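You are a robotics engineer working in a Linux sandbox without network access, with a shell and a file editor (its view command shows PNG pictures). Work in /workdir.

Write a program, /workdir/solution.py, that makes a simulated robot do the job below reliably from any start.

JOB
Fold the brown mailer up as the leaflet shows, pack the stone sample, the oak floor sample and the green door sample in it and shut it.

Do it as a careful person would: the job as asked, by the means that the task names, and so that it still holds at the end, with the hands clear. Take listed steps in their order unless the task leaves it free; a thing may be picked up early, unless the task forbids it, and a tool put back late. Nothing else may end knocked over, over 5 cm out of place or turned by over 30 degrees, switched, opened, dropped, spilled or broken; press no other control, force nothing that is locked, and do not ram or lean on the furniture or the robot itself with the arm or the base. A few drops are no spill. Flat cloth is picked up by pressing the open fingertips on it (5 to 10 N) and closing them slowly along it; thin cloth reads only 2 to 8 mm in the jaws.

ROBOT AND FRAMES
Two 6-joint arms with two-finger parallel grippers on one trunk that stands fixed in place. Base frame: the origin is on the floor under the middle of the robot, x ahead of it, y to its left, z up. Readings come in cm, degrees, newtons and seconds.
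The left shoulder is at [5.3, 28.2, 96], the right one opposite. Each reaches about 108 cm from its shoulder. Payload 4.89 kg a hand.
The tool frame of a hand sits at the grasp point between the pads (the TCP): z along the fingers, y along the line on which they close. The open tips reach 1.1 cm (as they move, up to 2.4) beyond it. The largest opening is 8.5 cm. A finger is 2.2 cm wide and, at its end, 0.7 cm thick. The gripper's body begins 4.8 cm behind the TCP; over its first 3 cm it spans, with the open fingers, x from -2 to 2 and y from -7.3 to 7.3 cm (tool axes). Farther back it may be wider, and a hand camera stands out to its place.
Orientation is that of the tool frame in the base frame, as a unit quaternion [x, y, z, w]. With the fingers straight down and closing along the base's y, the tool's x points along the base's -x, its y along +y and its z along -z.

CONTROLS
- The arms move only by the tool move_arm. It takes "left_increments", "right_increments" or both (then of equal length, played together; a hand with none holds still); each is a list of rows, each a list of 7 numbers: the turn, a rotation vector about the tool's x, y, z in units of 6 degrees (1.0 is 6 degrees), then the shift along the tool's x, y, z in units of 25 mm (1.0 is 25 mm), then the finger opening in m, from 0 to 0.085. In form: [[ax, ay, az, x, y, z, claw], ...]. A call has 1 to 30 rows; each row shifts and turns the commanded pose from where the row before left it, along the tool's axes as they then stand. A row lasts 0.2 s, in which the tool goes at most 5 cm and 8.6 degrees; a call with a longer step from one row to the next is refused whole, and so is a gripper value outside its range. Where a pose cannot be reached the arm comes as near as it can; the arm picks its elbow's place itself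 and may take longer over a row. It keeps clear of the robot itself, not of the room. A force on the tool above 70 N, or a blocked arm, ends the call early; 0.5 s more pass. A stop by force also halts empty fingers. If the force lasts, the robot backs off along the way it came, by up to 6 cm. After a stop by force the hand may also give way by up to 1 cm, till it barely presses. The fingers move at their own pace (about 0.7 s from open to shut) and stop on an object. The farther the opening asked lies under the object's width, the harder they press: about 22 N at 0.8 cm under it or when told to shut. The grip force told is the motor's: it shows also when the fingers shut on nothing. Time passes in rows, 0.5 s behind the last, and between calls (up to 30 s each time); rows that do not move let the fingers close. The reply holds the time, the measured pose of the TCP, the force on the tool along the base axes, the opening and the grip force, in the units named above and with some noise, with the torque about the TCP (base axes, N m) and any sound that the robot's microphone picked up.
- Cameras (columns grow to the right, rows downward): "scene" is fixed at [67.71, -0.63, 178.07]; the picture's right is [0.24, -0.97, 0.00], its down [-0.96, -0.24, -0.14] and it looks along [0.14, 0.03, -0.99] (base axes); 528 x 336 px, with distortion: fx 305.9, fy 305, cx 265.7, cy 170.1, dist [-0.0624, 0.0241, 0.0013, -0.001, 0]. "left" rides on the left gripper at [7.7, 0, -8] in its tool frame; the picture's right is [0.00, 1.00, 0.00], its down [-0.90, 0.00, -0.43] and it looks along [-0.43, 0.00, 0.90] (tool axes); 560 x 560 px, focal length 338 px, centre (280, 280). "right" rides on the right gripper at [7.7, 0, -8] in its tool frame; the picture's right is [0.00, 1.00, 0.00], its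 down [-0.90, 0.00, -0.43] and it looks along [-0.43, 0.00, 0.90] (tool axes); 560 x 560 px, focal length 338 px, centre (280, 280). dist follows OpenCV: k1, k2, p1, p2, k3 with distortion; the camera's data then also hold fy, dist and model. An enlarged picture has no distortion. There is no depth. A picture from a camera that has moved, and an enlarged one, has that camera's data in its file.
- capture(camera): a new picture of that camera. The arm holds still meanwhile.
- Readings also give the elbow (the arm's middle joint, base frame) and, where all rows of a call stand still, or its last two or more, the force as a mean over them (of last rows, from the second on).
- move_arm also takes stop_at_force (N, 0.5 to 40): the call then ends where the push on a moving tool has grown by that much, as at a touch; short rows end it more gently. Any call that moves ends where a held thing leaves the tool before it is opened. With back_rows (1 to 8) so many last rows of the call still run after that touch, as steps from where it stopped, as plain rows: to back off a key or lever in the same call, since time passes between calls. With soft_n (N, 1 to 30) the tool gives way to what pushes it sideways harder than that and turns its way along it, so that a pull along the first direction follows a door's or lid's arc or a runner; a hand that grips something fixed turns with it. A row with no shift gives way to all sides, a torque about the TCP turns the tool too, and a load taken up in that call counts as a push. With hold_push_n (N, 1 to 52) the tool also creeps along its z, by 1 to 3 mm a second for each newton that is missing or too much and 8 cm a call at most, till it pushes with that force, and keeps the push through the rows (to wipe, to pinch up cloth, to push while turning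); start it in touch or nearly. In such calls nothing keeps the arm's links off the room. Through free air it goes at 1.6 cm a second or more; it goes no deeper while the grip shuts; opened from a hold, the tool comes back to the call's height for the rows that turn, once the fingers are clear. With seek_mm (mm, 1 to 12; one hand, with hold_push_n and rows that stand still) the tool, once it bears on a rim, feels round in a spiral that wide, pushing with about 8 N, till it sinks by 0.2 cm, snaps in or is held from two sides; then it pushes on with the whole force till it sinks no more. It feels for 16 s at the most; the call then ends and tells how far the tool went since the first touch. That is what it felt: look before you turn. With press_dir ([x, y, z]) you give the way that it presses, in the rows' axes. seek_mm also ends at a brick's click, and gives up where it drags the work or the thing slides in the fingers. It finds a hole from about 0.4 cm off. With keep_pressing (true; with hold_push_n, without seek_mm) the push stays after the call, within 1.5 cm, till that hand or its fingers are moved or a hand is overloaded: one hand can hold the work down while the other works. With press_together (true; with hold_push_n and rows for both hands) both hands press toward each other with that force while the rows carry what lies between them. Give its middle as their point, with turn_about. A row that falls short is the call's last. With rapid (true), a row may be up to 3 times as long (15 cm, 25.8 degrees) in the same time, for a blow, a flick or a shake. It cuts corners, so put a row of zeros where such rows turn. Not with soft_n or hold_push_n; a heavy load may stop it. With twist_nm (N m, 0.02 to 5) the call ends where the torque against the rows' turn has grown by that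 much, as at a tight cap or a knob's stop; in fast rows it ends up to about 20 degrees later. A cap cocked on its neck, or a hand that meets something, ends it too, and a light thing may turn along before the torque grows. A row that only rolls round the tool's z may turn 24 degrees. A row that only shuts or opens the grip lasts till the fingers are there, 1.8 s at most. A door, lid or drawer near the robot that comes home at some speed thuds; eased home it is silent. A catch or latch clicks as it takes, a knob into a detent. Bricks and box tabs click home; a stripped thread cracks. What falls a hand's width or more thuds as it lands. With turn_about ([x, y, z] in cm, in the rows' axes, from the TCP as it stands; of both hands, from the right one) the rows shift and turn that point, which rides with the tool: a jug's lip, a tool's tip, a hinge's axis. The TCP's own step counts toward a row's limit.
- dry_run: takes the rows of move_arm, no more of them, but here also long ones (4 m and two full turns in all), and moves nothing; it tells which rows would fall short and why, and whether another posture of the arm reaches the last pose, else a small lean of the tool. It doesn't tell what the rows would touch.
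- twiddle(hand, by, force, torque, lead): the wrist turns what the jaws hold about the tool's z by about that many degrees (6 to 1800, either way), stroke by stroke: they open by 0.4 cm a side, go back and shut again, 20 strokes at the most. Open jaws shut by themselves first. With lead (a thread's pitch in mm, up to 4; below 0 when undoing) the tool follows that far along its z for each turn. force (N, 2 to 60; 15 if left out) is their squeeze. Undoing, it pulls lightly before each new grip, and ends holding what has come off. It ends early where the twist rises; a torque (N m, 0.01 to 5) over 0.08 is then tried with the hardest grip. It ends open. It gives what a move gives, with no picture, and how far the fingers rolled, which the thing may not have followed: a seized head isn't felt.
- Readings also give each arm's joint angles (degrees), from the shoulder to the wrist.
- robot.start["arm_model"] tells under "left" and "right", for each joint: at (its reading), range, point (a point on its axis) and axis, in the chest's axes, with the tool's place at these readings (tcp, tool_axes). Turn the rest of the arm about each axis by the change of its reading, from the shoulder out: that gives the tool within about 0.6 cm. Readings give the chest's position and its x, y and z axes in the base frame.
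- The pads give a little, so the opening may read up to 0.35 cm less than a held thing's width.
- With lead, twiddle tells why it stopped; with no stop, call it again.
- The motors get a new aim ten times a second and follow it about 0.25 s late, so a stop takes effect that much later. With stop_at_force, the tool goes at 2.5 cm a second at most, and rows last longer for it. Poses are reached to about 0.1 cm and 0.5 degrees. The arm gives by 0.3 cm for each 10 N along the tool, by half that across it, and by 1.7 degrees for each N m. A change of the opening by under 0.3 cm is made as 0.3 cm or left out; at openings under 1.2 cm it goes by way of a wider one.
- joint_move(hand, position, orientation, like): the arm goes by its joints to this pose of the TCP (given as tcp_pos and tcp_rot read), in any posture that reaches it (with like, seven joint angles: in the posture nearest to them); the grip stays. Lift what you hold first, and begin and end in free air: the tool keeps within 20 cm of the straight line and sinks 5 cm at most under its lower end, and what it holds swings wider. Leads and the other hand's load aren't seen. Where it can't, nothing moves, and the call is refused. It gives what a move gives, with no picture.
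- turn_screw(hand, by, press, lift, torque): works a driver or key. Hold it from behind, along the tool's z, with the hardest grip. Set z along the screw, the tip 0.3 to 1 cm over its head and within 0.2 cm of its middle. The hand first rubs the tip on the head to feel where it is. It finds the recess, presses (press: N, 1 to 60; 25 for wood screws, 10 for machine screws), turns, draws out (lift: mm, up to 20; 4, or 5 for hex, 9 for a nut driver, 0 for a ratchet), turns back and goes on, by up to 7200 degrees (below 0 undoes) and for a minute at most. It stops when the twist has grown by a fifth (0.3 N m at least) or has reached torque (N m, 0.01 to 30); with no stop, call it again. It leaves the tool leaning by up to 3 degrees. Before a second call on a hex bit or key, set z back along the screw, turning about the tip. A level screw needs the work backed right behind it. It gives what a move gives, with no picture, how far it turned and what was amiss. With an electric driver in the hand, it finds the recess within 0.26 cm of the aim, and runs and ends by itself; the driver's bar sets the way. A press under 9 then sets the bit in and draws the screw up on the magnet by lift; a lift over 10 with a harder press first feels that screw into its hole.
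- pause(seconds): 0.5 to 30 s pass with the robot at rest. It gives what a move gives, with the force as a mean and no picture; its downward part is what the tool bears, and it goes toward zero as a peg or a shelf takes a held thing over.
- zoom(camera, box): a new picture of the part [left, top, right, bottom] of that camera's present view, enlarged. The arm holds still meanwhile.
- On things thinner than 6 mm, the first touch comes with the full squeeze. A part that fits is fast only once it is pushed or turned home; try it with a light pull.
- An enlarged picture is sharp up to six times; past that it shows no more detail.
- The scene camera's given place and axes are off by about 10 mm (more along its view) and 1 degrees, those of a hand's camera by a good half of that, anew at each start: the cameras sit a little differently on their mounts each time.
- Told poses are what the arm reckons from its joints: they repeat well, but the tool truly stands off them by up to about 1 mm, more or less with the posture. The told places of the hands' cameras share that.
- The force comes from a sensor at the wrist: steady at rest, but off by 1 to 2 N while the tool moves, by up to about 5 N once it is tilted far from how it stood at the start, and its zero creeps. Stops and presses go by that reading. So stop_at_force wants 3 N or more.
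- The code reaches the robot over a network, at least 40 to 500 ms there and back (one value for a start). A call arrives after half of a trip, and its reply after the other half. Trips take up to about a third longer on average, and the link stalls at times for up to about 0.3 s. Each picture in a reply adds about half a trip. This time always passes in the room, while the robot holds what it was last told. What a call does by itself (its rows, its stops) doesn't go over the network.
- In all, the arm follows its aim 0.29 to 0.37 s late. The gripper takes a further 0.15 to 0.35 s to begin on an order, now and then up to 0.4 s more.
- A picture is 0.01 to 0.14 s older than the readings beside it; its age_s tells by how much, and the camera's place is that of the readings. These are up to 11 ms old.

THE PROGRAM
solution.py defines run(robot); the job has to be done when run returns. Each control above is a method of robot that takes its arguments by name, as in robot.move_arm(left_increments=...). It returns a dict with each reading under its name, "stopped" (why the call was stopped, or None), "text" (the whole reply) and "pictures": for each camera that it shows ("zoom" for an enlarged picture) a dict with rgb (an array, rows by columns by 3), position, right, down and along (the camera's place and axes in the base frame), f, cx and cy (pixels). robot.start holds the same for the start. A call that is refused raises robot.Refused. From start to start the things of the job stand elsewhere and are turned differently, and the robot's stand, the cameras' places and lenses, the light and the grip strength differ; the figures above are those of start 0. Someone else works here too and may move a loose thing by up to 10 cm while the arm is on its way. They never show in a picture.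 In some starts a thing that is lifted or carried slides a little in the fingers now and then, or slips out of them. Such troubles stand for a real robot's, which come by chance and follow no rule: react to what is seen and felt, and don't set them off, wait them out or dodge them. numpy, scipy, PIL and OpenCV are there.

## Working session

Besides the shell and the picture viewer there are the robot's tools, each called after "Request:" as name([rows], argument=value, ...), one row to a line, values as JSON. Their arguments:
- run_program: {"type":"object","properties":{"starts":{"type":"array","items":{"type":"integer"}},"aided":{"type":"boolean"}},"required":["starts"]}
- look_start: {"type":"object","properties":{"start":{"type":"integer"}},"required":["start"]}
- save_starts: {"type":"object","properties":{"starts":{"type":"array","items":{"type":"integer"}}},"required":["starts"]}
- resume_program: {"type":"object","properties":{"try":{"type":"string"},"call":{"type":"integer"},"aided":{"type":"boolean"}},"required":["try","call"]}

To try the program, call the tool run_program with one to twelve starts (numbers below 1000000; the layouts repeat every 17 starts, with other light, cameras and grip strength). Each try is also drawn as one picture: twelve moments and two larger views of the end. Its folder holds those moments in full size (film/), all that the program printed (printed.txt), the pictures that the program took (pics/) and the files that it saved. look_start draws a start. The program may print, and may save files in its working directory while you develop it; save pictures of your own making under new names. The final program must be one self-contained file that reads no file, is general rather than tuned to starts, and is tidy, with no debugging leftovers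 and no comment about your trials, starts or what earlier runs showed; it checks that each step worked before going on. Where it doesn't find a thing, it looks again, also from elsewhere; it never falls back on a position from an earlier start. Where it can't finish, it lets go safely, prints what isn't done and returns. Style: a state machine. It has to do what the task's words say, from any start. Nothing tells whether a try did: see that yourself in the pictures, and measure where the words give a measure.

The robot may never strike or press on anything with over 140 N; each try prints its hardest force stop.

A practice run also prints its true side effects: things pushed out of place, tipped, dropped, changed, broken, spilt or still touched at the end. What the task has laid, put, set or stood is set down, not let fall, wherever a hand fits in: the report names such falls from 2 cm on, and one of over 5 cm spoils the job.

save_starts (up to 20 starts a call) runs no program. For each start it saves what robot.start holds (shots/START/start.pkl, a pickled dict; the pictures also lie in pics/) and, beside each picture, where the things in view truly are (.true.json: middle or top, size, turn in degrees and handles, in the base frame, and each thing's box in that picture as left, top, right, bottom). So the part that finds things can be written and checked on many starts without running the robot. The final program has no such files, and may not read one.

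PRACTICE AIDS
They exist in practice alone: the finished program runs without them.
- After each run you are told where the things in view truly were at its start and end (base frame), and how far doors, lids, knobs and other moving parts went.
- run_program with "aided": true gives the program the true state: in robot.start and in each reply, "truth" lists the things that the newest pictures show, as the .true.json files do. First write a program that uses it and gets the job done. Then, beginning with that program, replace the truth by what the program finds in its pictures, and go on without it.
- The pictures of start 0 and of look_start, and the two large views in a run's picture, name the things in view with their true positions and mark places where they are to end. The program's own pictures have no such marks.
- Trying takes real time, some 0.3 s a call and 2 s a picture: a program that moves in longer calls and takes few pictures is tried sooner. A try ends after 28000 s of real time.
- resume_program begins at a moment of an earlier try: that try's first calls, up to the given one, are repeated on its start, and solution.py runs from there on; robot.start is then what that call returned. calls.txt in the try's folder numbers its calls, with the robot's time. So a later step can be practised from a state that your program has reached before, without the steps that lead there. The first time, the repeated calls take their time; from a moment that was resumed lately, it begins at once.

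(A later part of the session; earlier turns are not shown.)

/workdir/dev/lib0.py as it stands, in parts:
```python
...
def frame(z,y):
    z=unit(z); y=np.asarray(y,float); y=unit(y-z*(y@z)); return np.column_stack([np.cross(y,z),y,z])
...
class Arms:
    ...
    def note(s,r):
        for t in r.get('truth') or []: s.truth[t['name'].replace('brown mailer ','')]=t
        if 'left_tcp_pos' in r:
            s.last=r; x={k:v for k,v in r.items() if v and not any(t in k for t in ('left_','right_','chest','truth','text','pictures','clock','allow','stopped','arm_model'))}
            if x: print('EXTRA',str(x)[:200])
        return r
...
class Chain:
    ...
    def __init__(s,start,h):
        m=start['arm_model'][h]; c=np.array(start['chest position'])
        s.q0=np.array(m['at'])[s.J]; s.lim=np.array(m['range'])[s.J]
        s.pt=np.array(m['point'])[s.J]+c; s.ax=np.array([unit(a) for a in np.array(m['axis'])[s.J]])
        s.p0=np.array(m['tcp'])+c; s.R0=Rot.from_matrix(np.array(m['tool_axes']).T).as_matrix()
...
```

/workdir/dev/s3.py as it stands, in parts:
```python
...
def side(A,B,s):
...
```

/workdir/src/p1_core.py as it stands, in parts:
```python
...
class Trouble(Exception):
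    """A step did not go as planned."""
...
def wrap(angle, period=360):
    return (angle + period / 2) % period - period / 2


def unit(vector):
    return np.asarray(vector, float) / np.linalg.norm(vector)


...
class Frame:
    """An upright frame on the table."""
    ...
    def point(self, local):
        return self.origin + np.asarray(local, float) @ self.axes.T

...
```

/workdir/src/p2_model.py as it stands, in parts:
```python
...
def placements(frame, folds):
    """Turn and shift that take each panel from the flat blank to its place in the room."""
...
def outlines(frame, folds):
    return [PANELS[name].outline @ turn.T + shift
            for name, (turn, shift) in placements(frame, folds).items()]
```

```bash
cd /workdir/src; cat > p3_vision.py <<'EOF'


# ------------------------------------------------------------------------------------------ vision

class Grid:
    """A map of a rectangle of the floor plan, with x down its rows and y along its columns."""

    def __init__(self, low, high, cell):
        self.low, self.cell = np.array(low, float), cell
        axes = [np.arange(start, end, cell) for start, end in zip(low, high)]
        self.places = np.stack(np.meshgrid(*axes, indexing='ij'), -1)
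        self.shape = self.places.shape[:2]

    def points(self, height):
        return np.dstack([self.places, np.full(self.shape, height)])

    def cover(self, polygons, margin=0.0):
        return fill(self.shape, [(polygon[:, 1::-1] - self.low[::-1]) / self.cell
                                 for polygon in polygons], margin / self.cell)


def fill(shape, polygons, margin=0.0):
    """The mask of the polygons (given as columns and rows), grown by a margin."""
    mask = np.zeros(shape, np.uint8)
    for polygon in polygons:
        cv2.fillPoly(mask, [np.round(np.clip(polygon, -1e4, 1e4) * 16).astype(np.int32)], 1, shift=4)
    return cv2.distanceTransform(1 - mask, cv2.DIST_L2, 5) <= margin if margin else mask > 0


def sample(image, pixels, outside=np.nan):
    return cv2.remap(image, pixels.astype(np.float32), None, cv2.INTER_LINEAR,
                     borderMode=cv2.BORDER_CONSTANT, borderValue=outside)


class View:
    """A picture, with its colours measured against the blue of the table."""

    CARD_WARMTH = 0.22

    def __init__(self, camera, picture, mounts):
        self.camera, self.mounts = camera, mounts
        self.told_place = np.array(picture['position'], float)
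        self.told_axes = np.column_stack([picture[axis] for axis in ('right', 'down', 'along')])
        self.focal = np.array([picture['f'], picture.get('fy') or picture['f']])
        self.centre = np.array([picture['cx'], picture['cy']])
        self.lens = np.zeros(5) if picture.get('dist') is None else np.array(picture['dist'])
        red, green, blue = cv2.split(cv2.GaussianBlur(np.float32(picture['rgb']), (0, 0), 0.7))
        light = red + green + blue + 10
        warmth, greenness = (red - blue) / light, (green - (red + blue) / 2) / light
        lit = light > 0.5 * np.median(light)
        level = np.percentile(warmth[lit], 8)
        for _ in range(6):
            table = lit & (np.abs(warmth - level) < 0.035)
            level = np.median(warmth[table])
        self.light = light / np.median(light[table])
        self.warmth = (warmth - level) / self.CARD_WARMTH
        self.greenness = (greenness - np.median(greenness[table])) / self.CARD_WARMTH
        self.table = np.float32((np.hypot(self.warmth, self.greenness) < 0.25) & (self.light > 0.25))
        self.card = np.float32((self.warmth > 0.7) & (self.greenness < 0.3) & (self.light > 0.15))

    def stance(self):
        """Place and axes of the camera, corrected for how it sits on its mount."""
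        mount = self.mounts[self.camera]
        return (self.told_place + self.told_axes @ mount[3:],
                self.told_axes @ Rotation.from_rotvec(mount[:3], degrees=True).as_matrix())

    def project(self, points):
        place, axes = self.stance()
        seen = (points - place) @ axes
        x, y = np.moveaxis(seen[..., :2] / np.maximum(seen[..., 2:], 1), -1, 0)
        k1, k2, p1, p2, k3 = self.lens
        r2 = np.minimum(x * x + y * y, 2)
        radial = 1 + r2 * (k1 + r2 * (k2 + r2 * k3))
        return self.centre + self.focal * np.stack(
            [x * radial + 2 * p1 * x * y + p2 * (r2 + 2 * x * x),
             y * radial + 2 * p2 * x * y + p1 * (r2 + 2 * y * y)], -1)

    def shadow(self, points, height):
        """Where the points seem to lie on a level plane."""
        place, _ = self.stance()
        return place + (points - place) * ((height - place[2]) / (points[:, 2:] - place[2]))

    def plan(self, image, grid, height):
        return sample(image, self.project(grid.points(height)), 0)

    def silhouette(self, polygons, margin=0.0):
        return fill(self.light.shape, [self.project(polygon) for polygon in polygons], margin)

    def borders(self, pixels, normals, span):
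        """How far along its normal the nearest change from card to table lies from each pixel."""
        steps = np.arange(-span - 4, span + 5)
        tracks = pixels[:, None] + steps[:, None] * normals[:, None]
        card, table = (sample(mask, tracks, 0) > 0.5 for mask in (self.card, self.table))
        warmth = np.nan_to_num(sample(self.warmth, tracks))
        at = np.arange(4, len(steps) - 4)
        fits = card[:, at - 2] & card[:, at - 3] & table[:, at + 3] & table[:, at + 4]
        middle = (warmth[:, at - 2] + warmth[:, at + 3]) / 2
        above, below = warmth[:, at] - middle, middle - warmth[:, at + 1]
        fits &= (above >= 0) & (below > 0)
        offsets = np.where(fits, steps[at] + above / np.maximum(above + below, 1e-6), np.inf)
        return offsets[np.arange(len(pixels)), np.abs(offsets).argmin(1)]


def rim_points(spacing=0.7):
    """Points along the outline of every panel: panel names, places and directions of the rim."""
    names, points, directions = [], [], []
    for name, panel in PANELS.items():
        for start, end in zip(panel.outline, np.roll(panel.outline, -1, 0)):
            count = int(np.linalg.norm(end - start) / spacing)
            for share in (np.arange(count) + 0.5) / max(count, 1):
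                names.append(list(PANELS).index(name))
                points.append(start + share * (end - start))
                directions.append(unit(end - start))
    return np.array(names), np.array(points), np.array(directions)


RIM_PANEL, RIM_POINT, RIM_DIRECTION = rim_points()
Sighting = namedtuple('Sighting', 'frame folds support')


class Fit:
    """Lays the mailer's model onto the borders between card and table in some views.

    It adjusts the mailer's place, the folds named in `slack` and, when calibrating, the height of
    the table and the seats of the cameras on their mounts.
    """

    MOUNT_SLACK = {'scene': [0.8] * 3 + [0.8, 0.8, 1.5],
                   'left': [0.5] * 3 + [0.5] * 3, 'right': [0.5] * 3 + [0.5] * 3}

    def __init__(self, views, frame, folds, slack, calibrate=False):
        self.views, self.folds, self.free = views, dict(folds), list(slack)
        self.mounts = views[0].mounts
        self.cameras = sorted({view.camera for view in views}) if calibrate else []
        self.values = np.array([*frame.origin, frame.yaw, *(folds.get(name, 0) for name in slack),
                                *(v for camera in self.cameras for v in self.mounts[camera])])
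        self.slack = np.array([5, 5, 5 if calibrate else 1e-3, 10, *slack.values(),
                               *(v for camera in self.cameras for v in self.MOUNT_SLACK[camera])])
        self.expected = self.values.copy()
        self.expected[4 + len(slack):] = 0

    def adopt(self, values):
        self.frame = Frame(values[:3], values[3])
        self.folds.update(zip(self.free, values[4:]))
        for camera, mount in zip(self.cameras, values[4 + len(self.free):].reshape(-1, 6)):
            self.mounts[camera] = mount
        turns, shifts = map(np.array, zip(*placements(self.frame, self.folds).values()))
        self.turns = turns[RIM_PANEL]
        self.rim = np.einsum('nij,nj->ni', self.turns, RIM_POINT) + shifts[RIM_PANEL]

    def match(self, view, reach):
        """The rim points on the silhouette, their normals in the picture and where they are seen."""
        pixels = view.project(self.rim)
        along = view.project(self.rim + np.einsum('nij,nj->ni', self.turns, RIM_DIRECTION) / 10) - pixels
        normals = along[:, ::-1] * [1, -1] / (np.linalg.norm(along, axis=1, keepdims=True) + 1e-9)
        mask = np.float32(view.silhouette(outlines(self.frame, self.folds)))
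        ahead, behind = (sample(mask, (pixels + way * 2.5 * normals)[None])[0] for way in (1, -1))
        index = np.flatnonzero(np.abs(ahead - behind) > 0.9)
        if not len(index):
            return index, np.zeros((0, 2)), np.zeros(0)
        normals, pixels = normals[index] * np.sign(behind - ahead)[index, None], pixels[index]
        face = view.project(self.rim[index] + self.turns[index, :, 2] * CARD / 2) - pixels
        scale = view.focal[0] / np.linalg.norm(self.frame.origin - view.told_place)
        offsets = view.borders(pixels, normals, max(3, int(reach * scale)))
        offsets -= np.abs((face * normals).sum(1))
        found = np.isfinite(offsets)
        return index[found], normals[found], ((pixels * normals).sum(1) + offsets)[found]

    def errors(self, values, matches):
        self.adopt(values)
        return np.concatenate([(view.project(self.rim[index]) * normals).sum(1) - seen
                               for view, (index, normals, seen) in zip(self.views, matches)])

    def solve(self, reaches=(2.5, 2, 1.5, 1, 0.7, 0.5, 0.4)):
        for reach in reaches:
            self.adopt(self.values)
            matches = [self.match(view, reach) for view in self.views]
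            errors = self.errors(self.values, matches)
            slopes = np.column_stack([(self.errors(self.values + change, matches) - errors) / 0.02
                                      for change in 0.02 * np.eye(len(self.values))]) * self.slack
            start, step = (self.values - self.expected) / self.slack, np.zeros(len(self.values))
            for _ in range(4):
                weights = 0.15 / (1 + ((errors + slopes @ step) / max(1, 2.5 * reach)) ** 2)
                step = -np.linalg.solve((slopes.T * weights) @ slopes + np.eye(len(step)),
                                        (slopes.T * weights) @ errors + start)
            self.values = self.values + step * self.slack
        close = np.abs(self.errors(self.values, matches)) < 1.5
        return Sighting(self.frame, self.folds, int(close.sum()))


class Table:
    """The table top: a frame on its front edge, with x pointing away from the robot."""

    GRID = Grid((35, -85), (150, 85), 0.5)

    def __init__(self, views, height):
        grid = self.GRID
        plans = [view.plan(view.table, grid, height) > 0.5 for view in views]
        tops = [self.largest(plan) for plan in plans]
        edge = np.vstack([self.front_points(view, top, height) for view, top in zip(views, tops)])
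        self.frame = self.front_line(edge, height)
        self.bare = np.any(tops, 0)
        local = self.frame.local(grid.points(height))
        self.bare &= local[..., 0] > 0
        self.depth = np.percentile(local[self.bare, 0], 99.5)
        self.limits = np.percentile(local[self.bare, 1], [0.5, 99.5])

    @staticmethod
    def largest(mask):
        """The large patches of a mask."""
        mask = cv2.morphologyEx(np.uint8(mask), cv2.MORPH_OPEN, np.ones((3, 3), np.uint8))
        count, labels, stats, _ = cv2.connectedComponentsWithStats(mask)
        if count < 2:
            raise Trouble('the table is not in view')
        areas = stats[1:, cv2.CC_STAT_AREA]
        return np.isin(labels, 1 + np.flatnonzero(areas > 0.25 * areas.max()))

    def front_points(self, view, top, height):
        """Places where the blue top borders on the wooden floor on the robot's side."""
        columns = np.flatnonzero(top.any(0))
        points = self.GRID.points(height)[top.argmax(0)[columns], columns]
        pixels = view.project(points)
        per_cm = view.project(points + X) - pixels
        scale = np.linalg.norm(per_cm, axis=1)
        shifts = view.borders(pixels, per_cm / scale[:, None], 4) / scale
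        found = np.isfinite(shifts)
        return points[found] + shifts[found, None] * X

    @staticmethod
    def front_line(points, height):
        if len(points) < 20:
            raise Trouble("the table's edge is not in view")
        x, y = points[:, 0], points[:, 1]
        lines = [(start, slope) for slope in np.arange(-0.3, 0.3, 0.01)
                 for start in np.percentile(x - slope * y, np.arange(5, 100, 10))]
        start, slope = max(lines, key=lambda line: np.sum(np.abs(x - line[0] - line[1] * y) < 0.4))
        for band in (0.7, 0.4, 0.3):
            near = np.abs(x - start - slope * y) < band
            slope, start = np.polyfit(y[near], x[near], 1)
        return Frame([start, 0, height], -np.degrees(np.arctan(slope)))

    def holds(self, points, margin=0.0):
        x, y, _ = np.moveaxis(self.frame.local(points), -1, 0)
        return ((x > margin) & (x < self.depth - margin)
                & (y > self.limits[0] + margin) & (y < self.limits[1] - margin))


class Eyes:
    """Finds the table, the mailer and the samples."""

    USUAL_TABLE_HEIGHT = 75.0

    def __init__(self, robot):
        self.robot = robot
        self.mounts = {camera: np.zeros(6) for camera in ('scene', *HANDS)}
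        self.height, self.table = self.USUAL_TABLE_HEIGHT, None

    def view(self, camera):
        return View(camera, self.robot.capture(camera=camera)['pictures'][camera], self.mounts)

    def search(self, view, folds, near, turn):
        """The rough place of the mailer, turned by up to `turn` from how it is expected."""
        grid, patch = Grid((25, -85), (150, 85), 1.0), Grid((-34, -34), (34.5, 34.5), 1.0)
        evidence = (view.plan(view.card, grid, self.height) * self.table.holds(grid.points(self.height))
                    - view.plan(view.table, grid, self.height))
        best = -np.inf, None
        for yaw in near.yaw + np.arange(-turn, turn + 1, 4):
            shadows = [view.shadow(outline, self.height) - near.origin
                       for outline in outlines(Frame(near.origin, yaw), folds)]
            scores = cv2.filter2D(np.float32(evidence), -1, np.float32(patch.cover(shadows)),
                                  borderType=cv2.BORDER_CONSTANT)
            if scores.max() > best[0]:
                place = grid.points(self.height).reshape(-1, 3)[scores.argmax()]
                best = scores.max(), Frame(place, yaw)
        return best[1]

    def first_look(self):
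        """The flat blank as the uncorrected scene camera shows it."""
        view = self.view('scene')
        self.table = Table([view], self.height)
        rough = self.search(view, {}, Frame(self.table.frame.point([20, 0, 0]), 0), 180)
        return Fit([view], rough, {}, {}).solve()

    def calibrate(self, views, frame):
        """Corrects the cameras and the table's height, with the flat blank as the pattern."""
        seen = Fit(views, frame, {}, {}, calibrate=True).solve((4, 3, 2.5, 2, 1.5, 1, 0.7, 0.5, 0.4, 0.4))
        self.height = seen.frame.origin[2]
        self.table = Table([view for view in views if view.camera == 'scene'], self.height)
        return seen
EOF
cat > /tmp/v1.py <<'EOF'
import pickle,json,time,sys
for f in ('p1_core','p2_model','p3_vision'): exec(open(f'/workdir/src/{f}.py').read())
np.set_printoptions(precision=2,suppress=True,linewidth=200)
def truth(i):
    import glob; T={}
    for f in glob.glob(f'/workdir/shots/{i}/pics/*.true.json'):
        d=json.load(open(f)); d=d if isinstance(d,list) else d['things']
        for t in d: T[t['name']]=t
    return T
class Fake:
    def __init__(s,st): s.st=st
    def capture(s,camera): return s.st
if __name__=='__main__':
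  for i in range(34):
    st=pickle.load(open(f'/workdir/shots/{i}/start.pkl','rb')); E=Eyes(Fake(st)); t=time.time(); s=E.first_look(); m=truth(i)['brown mailer']
    t1=time.time()-t
    s2=E.calibrate([E.view(c) for c in ('scene','left','right')],s.frame)
    print(i,s.frame.origin[:2]-m['centre'][:2],'%.1f'%wrap(s.frame.yaw-m['yaw']),s.support,'|',s2.frame.origin-[*m['centre'][:2],74],'%.1f'%wrap(s2.frame.yaw-m['yaw']),s2.support,'edge %.1f %.1f d%.0f'%(E.table.frame.origin[0],E.table.frame.yaw,E.table.depth),E.table.limits.round(),'%.1f %.1f'%(t1,time.time()-t-t1))
EOF
python /tmp/v1.py
```

```text
0 [-0.87 -0.83] -0.4 172 | [0.33 0.29 0.14] -0.3 373 edge 62.3 -0.2 d79 [-68.  60.] 0.3 0.3
1 [0.61 1.02] 0.5 208 | [ 0.27 -0.21  0.1 ] 0.3 479 edge 57.2 -0.1 d79 [-67.  59.] 0.3 0.3
2 [2.27 2.45] 0.8 208 | [ 0.15 -0.13 -0.27] 0.2 429 edge 57.2 0.4 d79 [-53.  75.] 0.3 0.2
3 [-0.48  0.91] 0.6 180 | [-0.42  0.25  1.  ] -0.2 436 edge 56.5 0.4 d78 [-66.  60.] 0.3 0.3
4 [0.55 0.53] -1.3 178 | [-0.46  0.05  0.08] -0.4 383 edge 61.6 -0.2 d79 [-68.  60.] 0.3 0.3
5 [ 0.63 -1.05] -0.4 196 | [ 0.09  0.2  -0.2 ] -0.3 452 edge 57.2 -0.0 d79 [-53.  75.] 0.3 0.3
6 [-1.04 -0.32] -0.5 201 | [-0.02  0.22  0.53] 0.3 426 edge 57.1 0.2 d78 [-57.  65.] 0.3 0.2
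7 [-1.22  0.36] -0.1 168 | [-0.23 -0.    0.41] -0.4 397 edge 61.8 0.2 d79 [-58.  70.] 0.3 0.2
8 [ 2.26 -0.61] -0.1 178 | [-0.28 -0.28  0.86] 0.0 385 edge 61.8 -0.2 d79 [-58.  70.] 0.3 0.2
9 [-2.47  0.12] 1.2 210 | [-0.25  0.27 -0.12] 0.5 417 edge 56.8 0.2 d79 [-62.  65.] 0.3 0.2
10 [2.38 1.43] 0.4 158 | [0.26 0.36 0.28] 0.4 367 edge 62.3 0.2 d79 [-67.  60.] 0.3 0.2
11 [-0.38 -1.11] 0.4 163 | [-0.81 -0.05  1.74] 0.4 343 edge 66.4 -0.1 d79 [-73.  55.] 0.3 0.2
12 [-1.51 -0.69] 0.3 178 | [-0.45  0.01  0.51] 0.3 414 edge 56.7 0.1 d79 [-58.  70.] 0.3 0.2
13 [ 0.85 -0.9 ] -0.3 210 | [ 0.03 -0.48 -0.37] -0.6 433 edge 57.1 -0.1 d79 [-63.  64.] 0.2 0.2
14 [-0.15 -0.35] 0.2 191 | [-0.49  0.02  0.43] 0.1 426 edge 56.6 -0.3 d78 [-67.  63.] 0.3 0.2
15 [-0.66  3.24] -1.1 153 | [-0.1   0.32  0.14] -0.6 382 edge 61.9 -0.3 d79 [-68.  60.] 0.3 0.2
16 [-0.28  0.33] -0.6 207 | [-0.49  0.33  0.86] -0.4 420 edge 56.6 -0.1 d79 [-67.  61.] 0.2 0.2
17 [0.23 0.08] -0.3 170 | [ 0.22 -0.3   0.23] -0.3 371 edge 62.2 -0.1 d79 [-68.  60.] 0.3 0.2
18 [ 2.56 -1.04] -0.1 214 | [ 0.07 -0.13 -0.35] 0.5 436 edge 57.1 0.1 d79 [-68.  63.] 0.3 0.2
19 [1.78 0.28] 0.5 206 | [ 0.15  0.42 -0.19] -0.2 464 edge 57.2 0.1 d79 [-52.  75.] 0.3 0.3
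20 [-1.56 -0.25] 0.1 200 | [-0.14  0.01  0.42] -0.4 462 edge 56.8 0.1 d79 [-57.  65.] 0.2 0.2
21 [1.29 2.29] -0.6 177 | [-0.22 -0.13  0.83] -0.6 428 edge 61.8 -0.2 d78 [-68.  60.] 0.2 0.2
22 [-0.16 -1.04] 0.3 138 | [-0.46  0.16  0.72] -0.3 380 edge 56.7 0.0 d78 [-53.  75.] 0.2 0.2
23 [0.86 2.05] -0.3 156 | [ 0.11  0.07 -0.63] -0.1 469 edge 57.3 -0.0 d78 [-62.  65.] 0.2 0.2
24 [ 1.34 -0.84] -0.4 191 | [ 0.47 -0.06  0.66] -0.7 409 edge 62.6 -0.2 d79 [-57.  70.] 0.2 0.2
25 [-2.33  0.33] 0.0 179 | [-0.62  0.27  0.08] 0.3 382 edge 61.5 0.2 d79 [-58.  70.] 0.2 0.2
26 [ 2.28 -0.33] 0.9 206 | [-0.21 -0.02  1.35] 0.6 426 edge 56.9 0.1 d79 [-63.  68.] 0.2 0.2
27 [ 1.09 -0.12] -0.3 158 | [-0.26  0.73  0.35] 0.3 365 edge 61.8 0.2 d79 [-67.  61.] 0.2 0.2
28 [ 0.31 -0.02] 0.8 162 | [-0.18 -0.12  0.38] -0.1 373 edge 67.0 -0.4 d79 [-73.  55.] 0.3 0.2
29 [ 0.33 -0.45] 1.0 186 | [ 0.38 -0.01  0.3 ] 0.4 456 edge 57.4 0.2 d79 [-58.  69.] 0.2 0.2
30 [-0.46  0.72] 0.5 197 | [-0.13  0.73 -0.22] -0.3 393 edge 56.9 0.2 d79 [-62.  72.] 0.2 0.2
31 [-1.58 -0.58] 0.7 209 | [-0.79 -0.16  0.43] 0.7 455 edge 56.4 0.2 d78 [-68.  60.] 0.2 0.2
32 [ 2.05 -1.73] -1.0 139 | [-0.08 -0.05  0.47] -0.5 354 edge 62.0 -0.2 d79 [-67.  60.] 0.3 0.2
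33 [-0.08  1.52] -0.2 206 | [ 0.25 -0.02  0.2 ] -0.4 421 edge 57.3 -0.0 d79 [-67.  60.] 0.2 0.2
```

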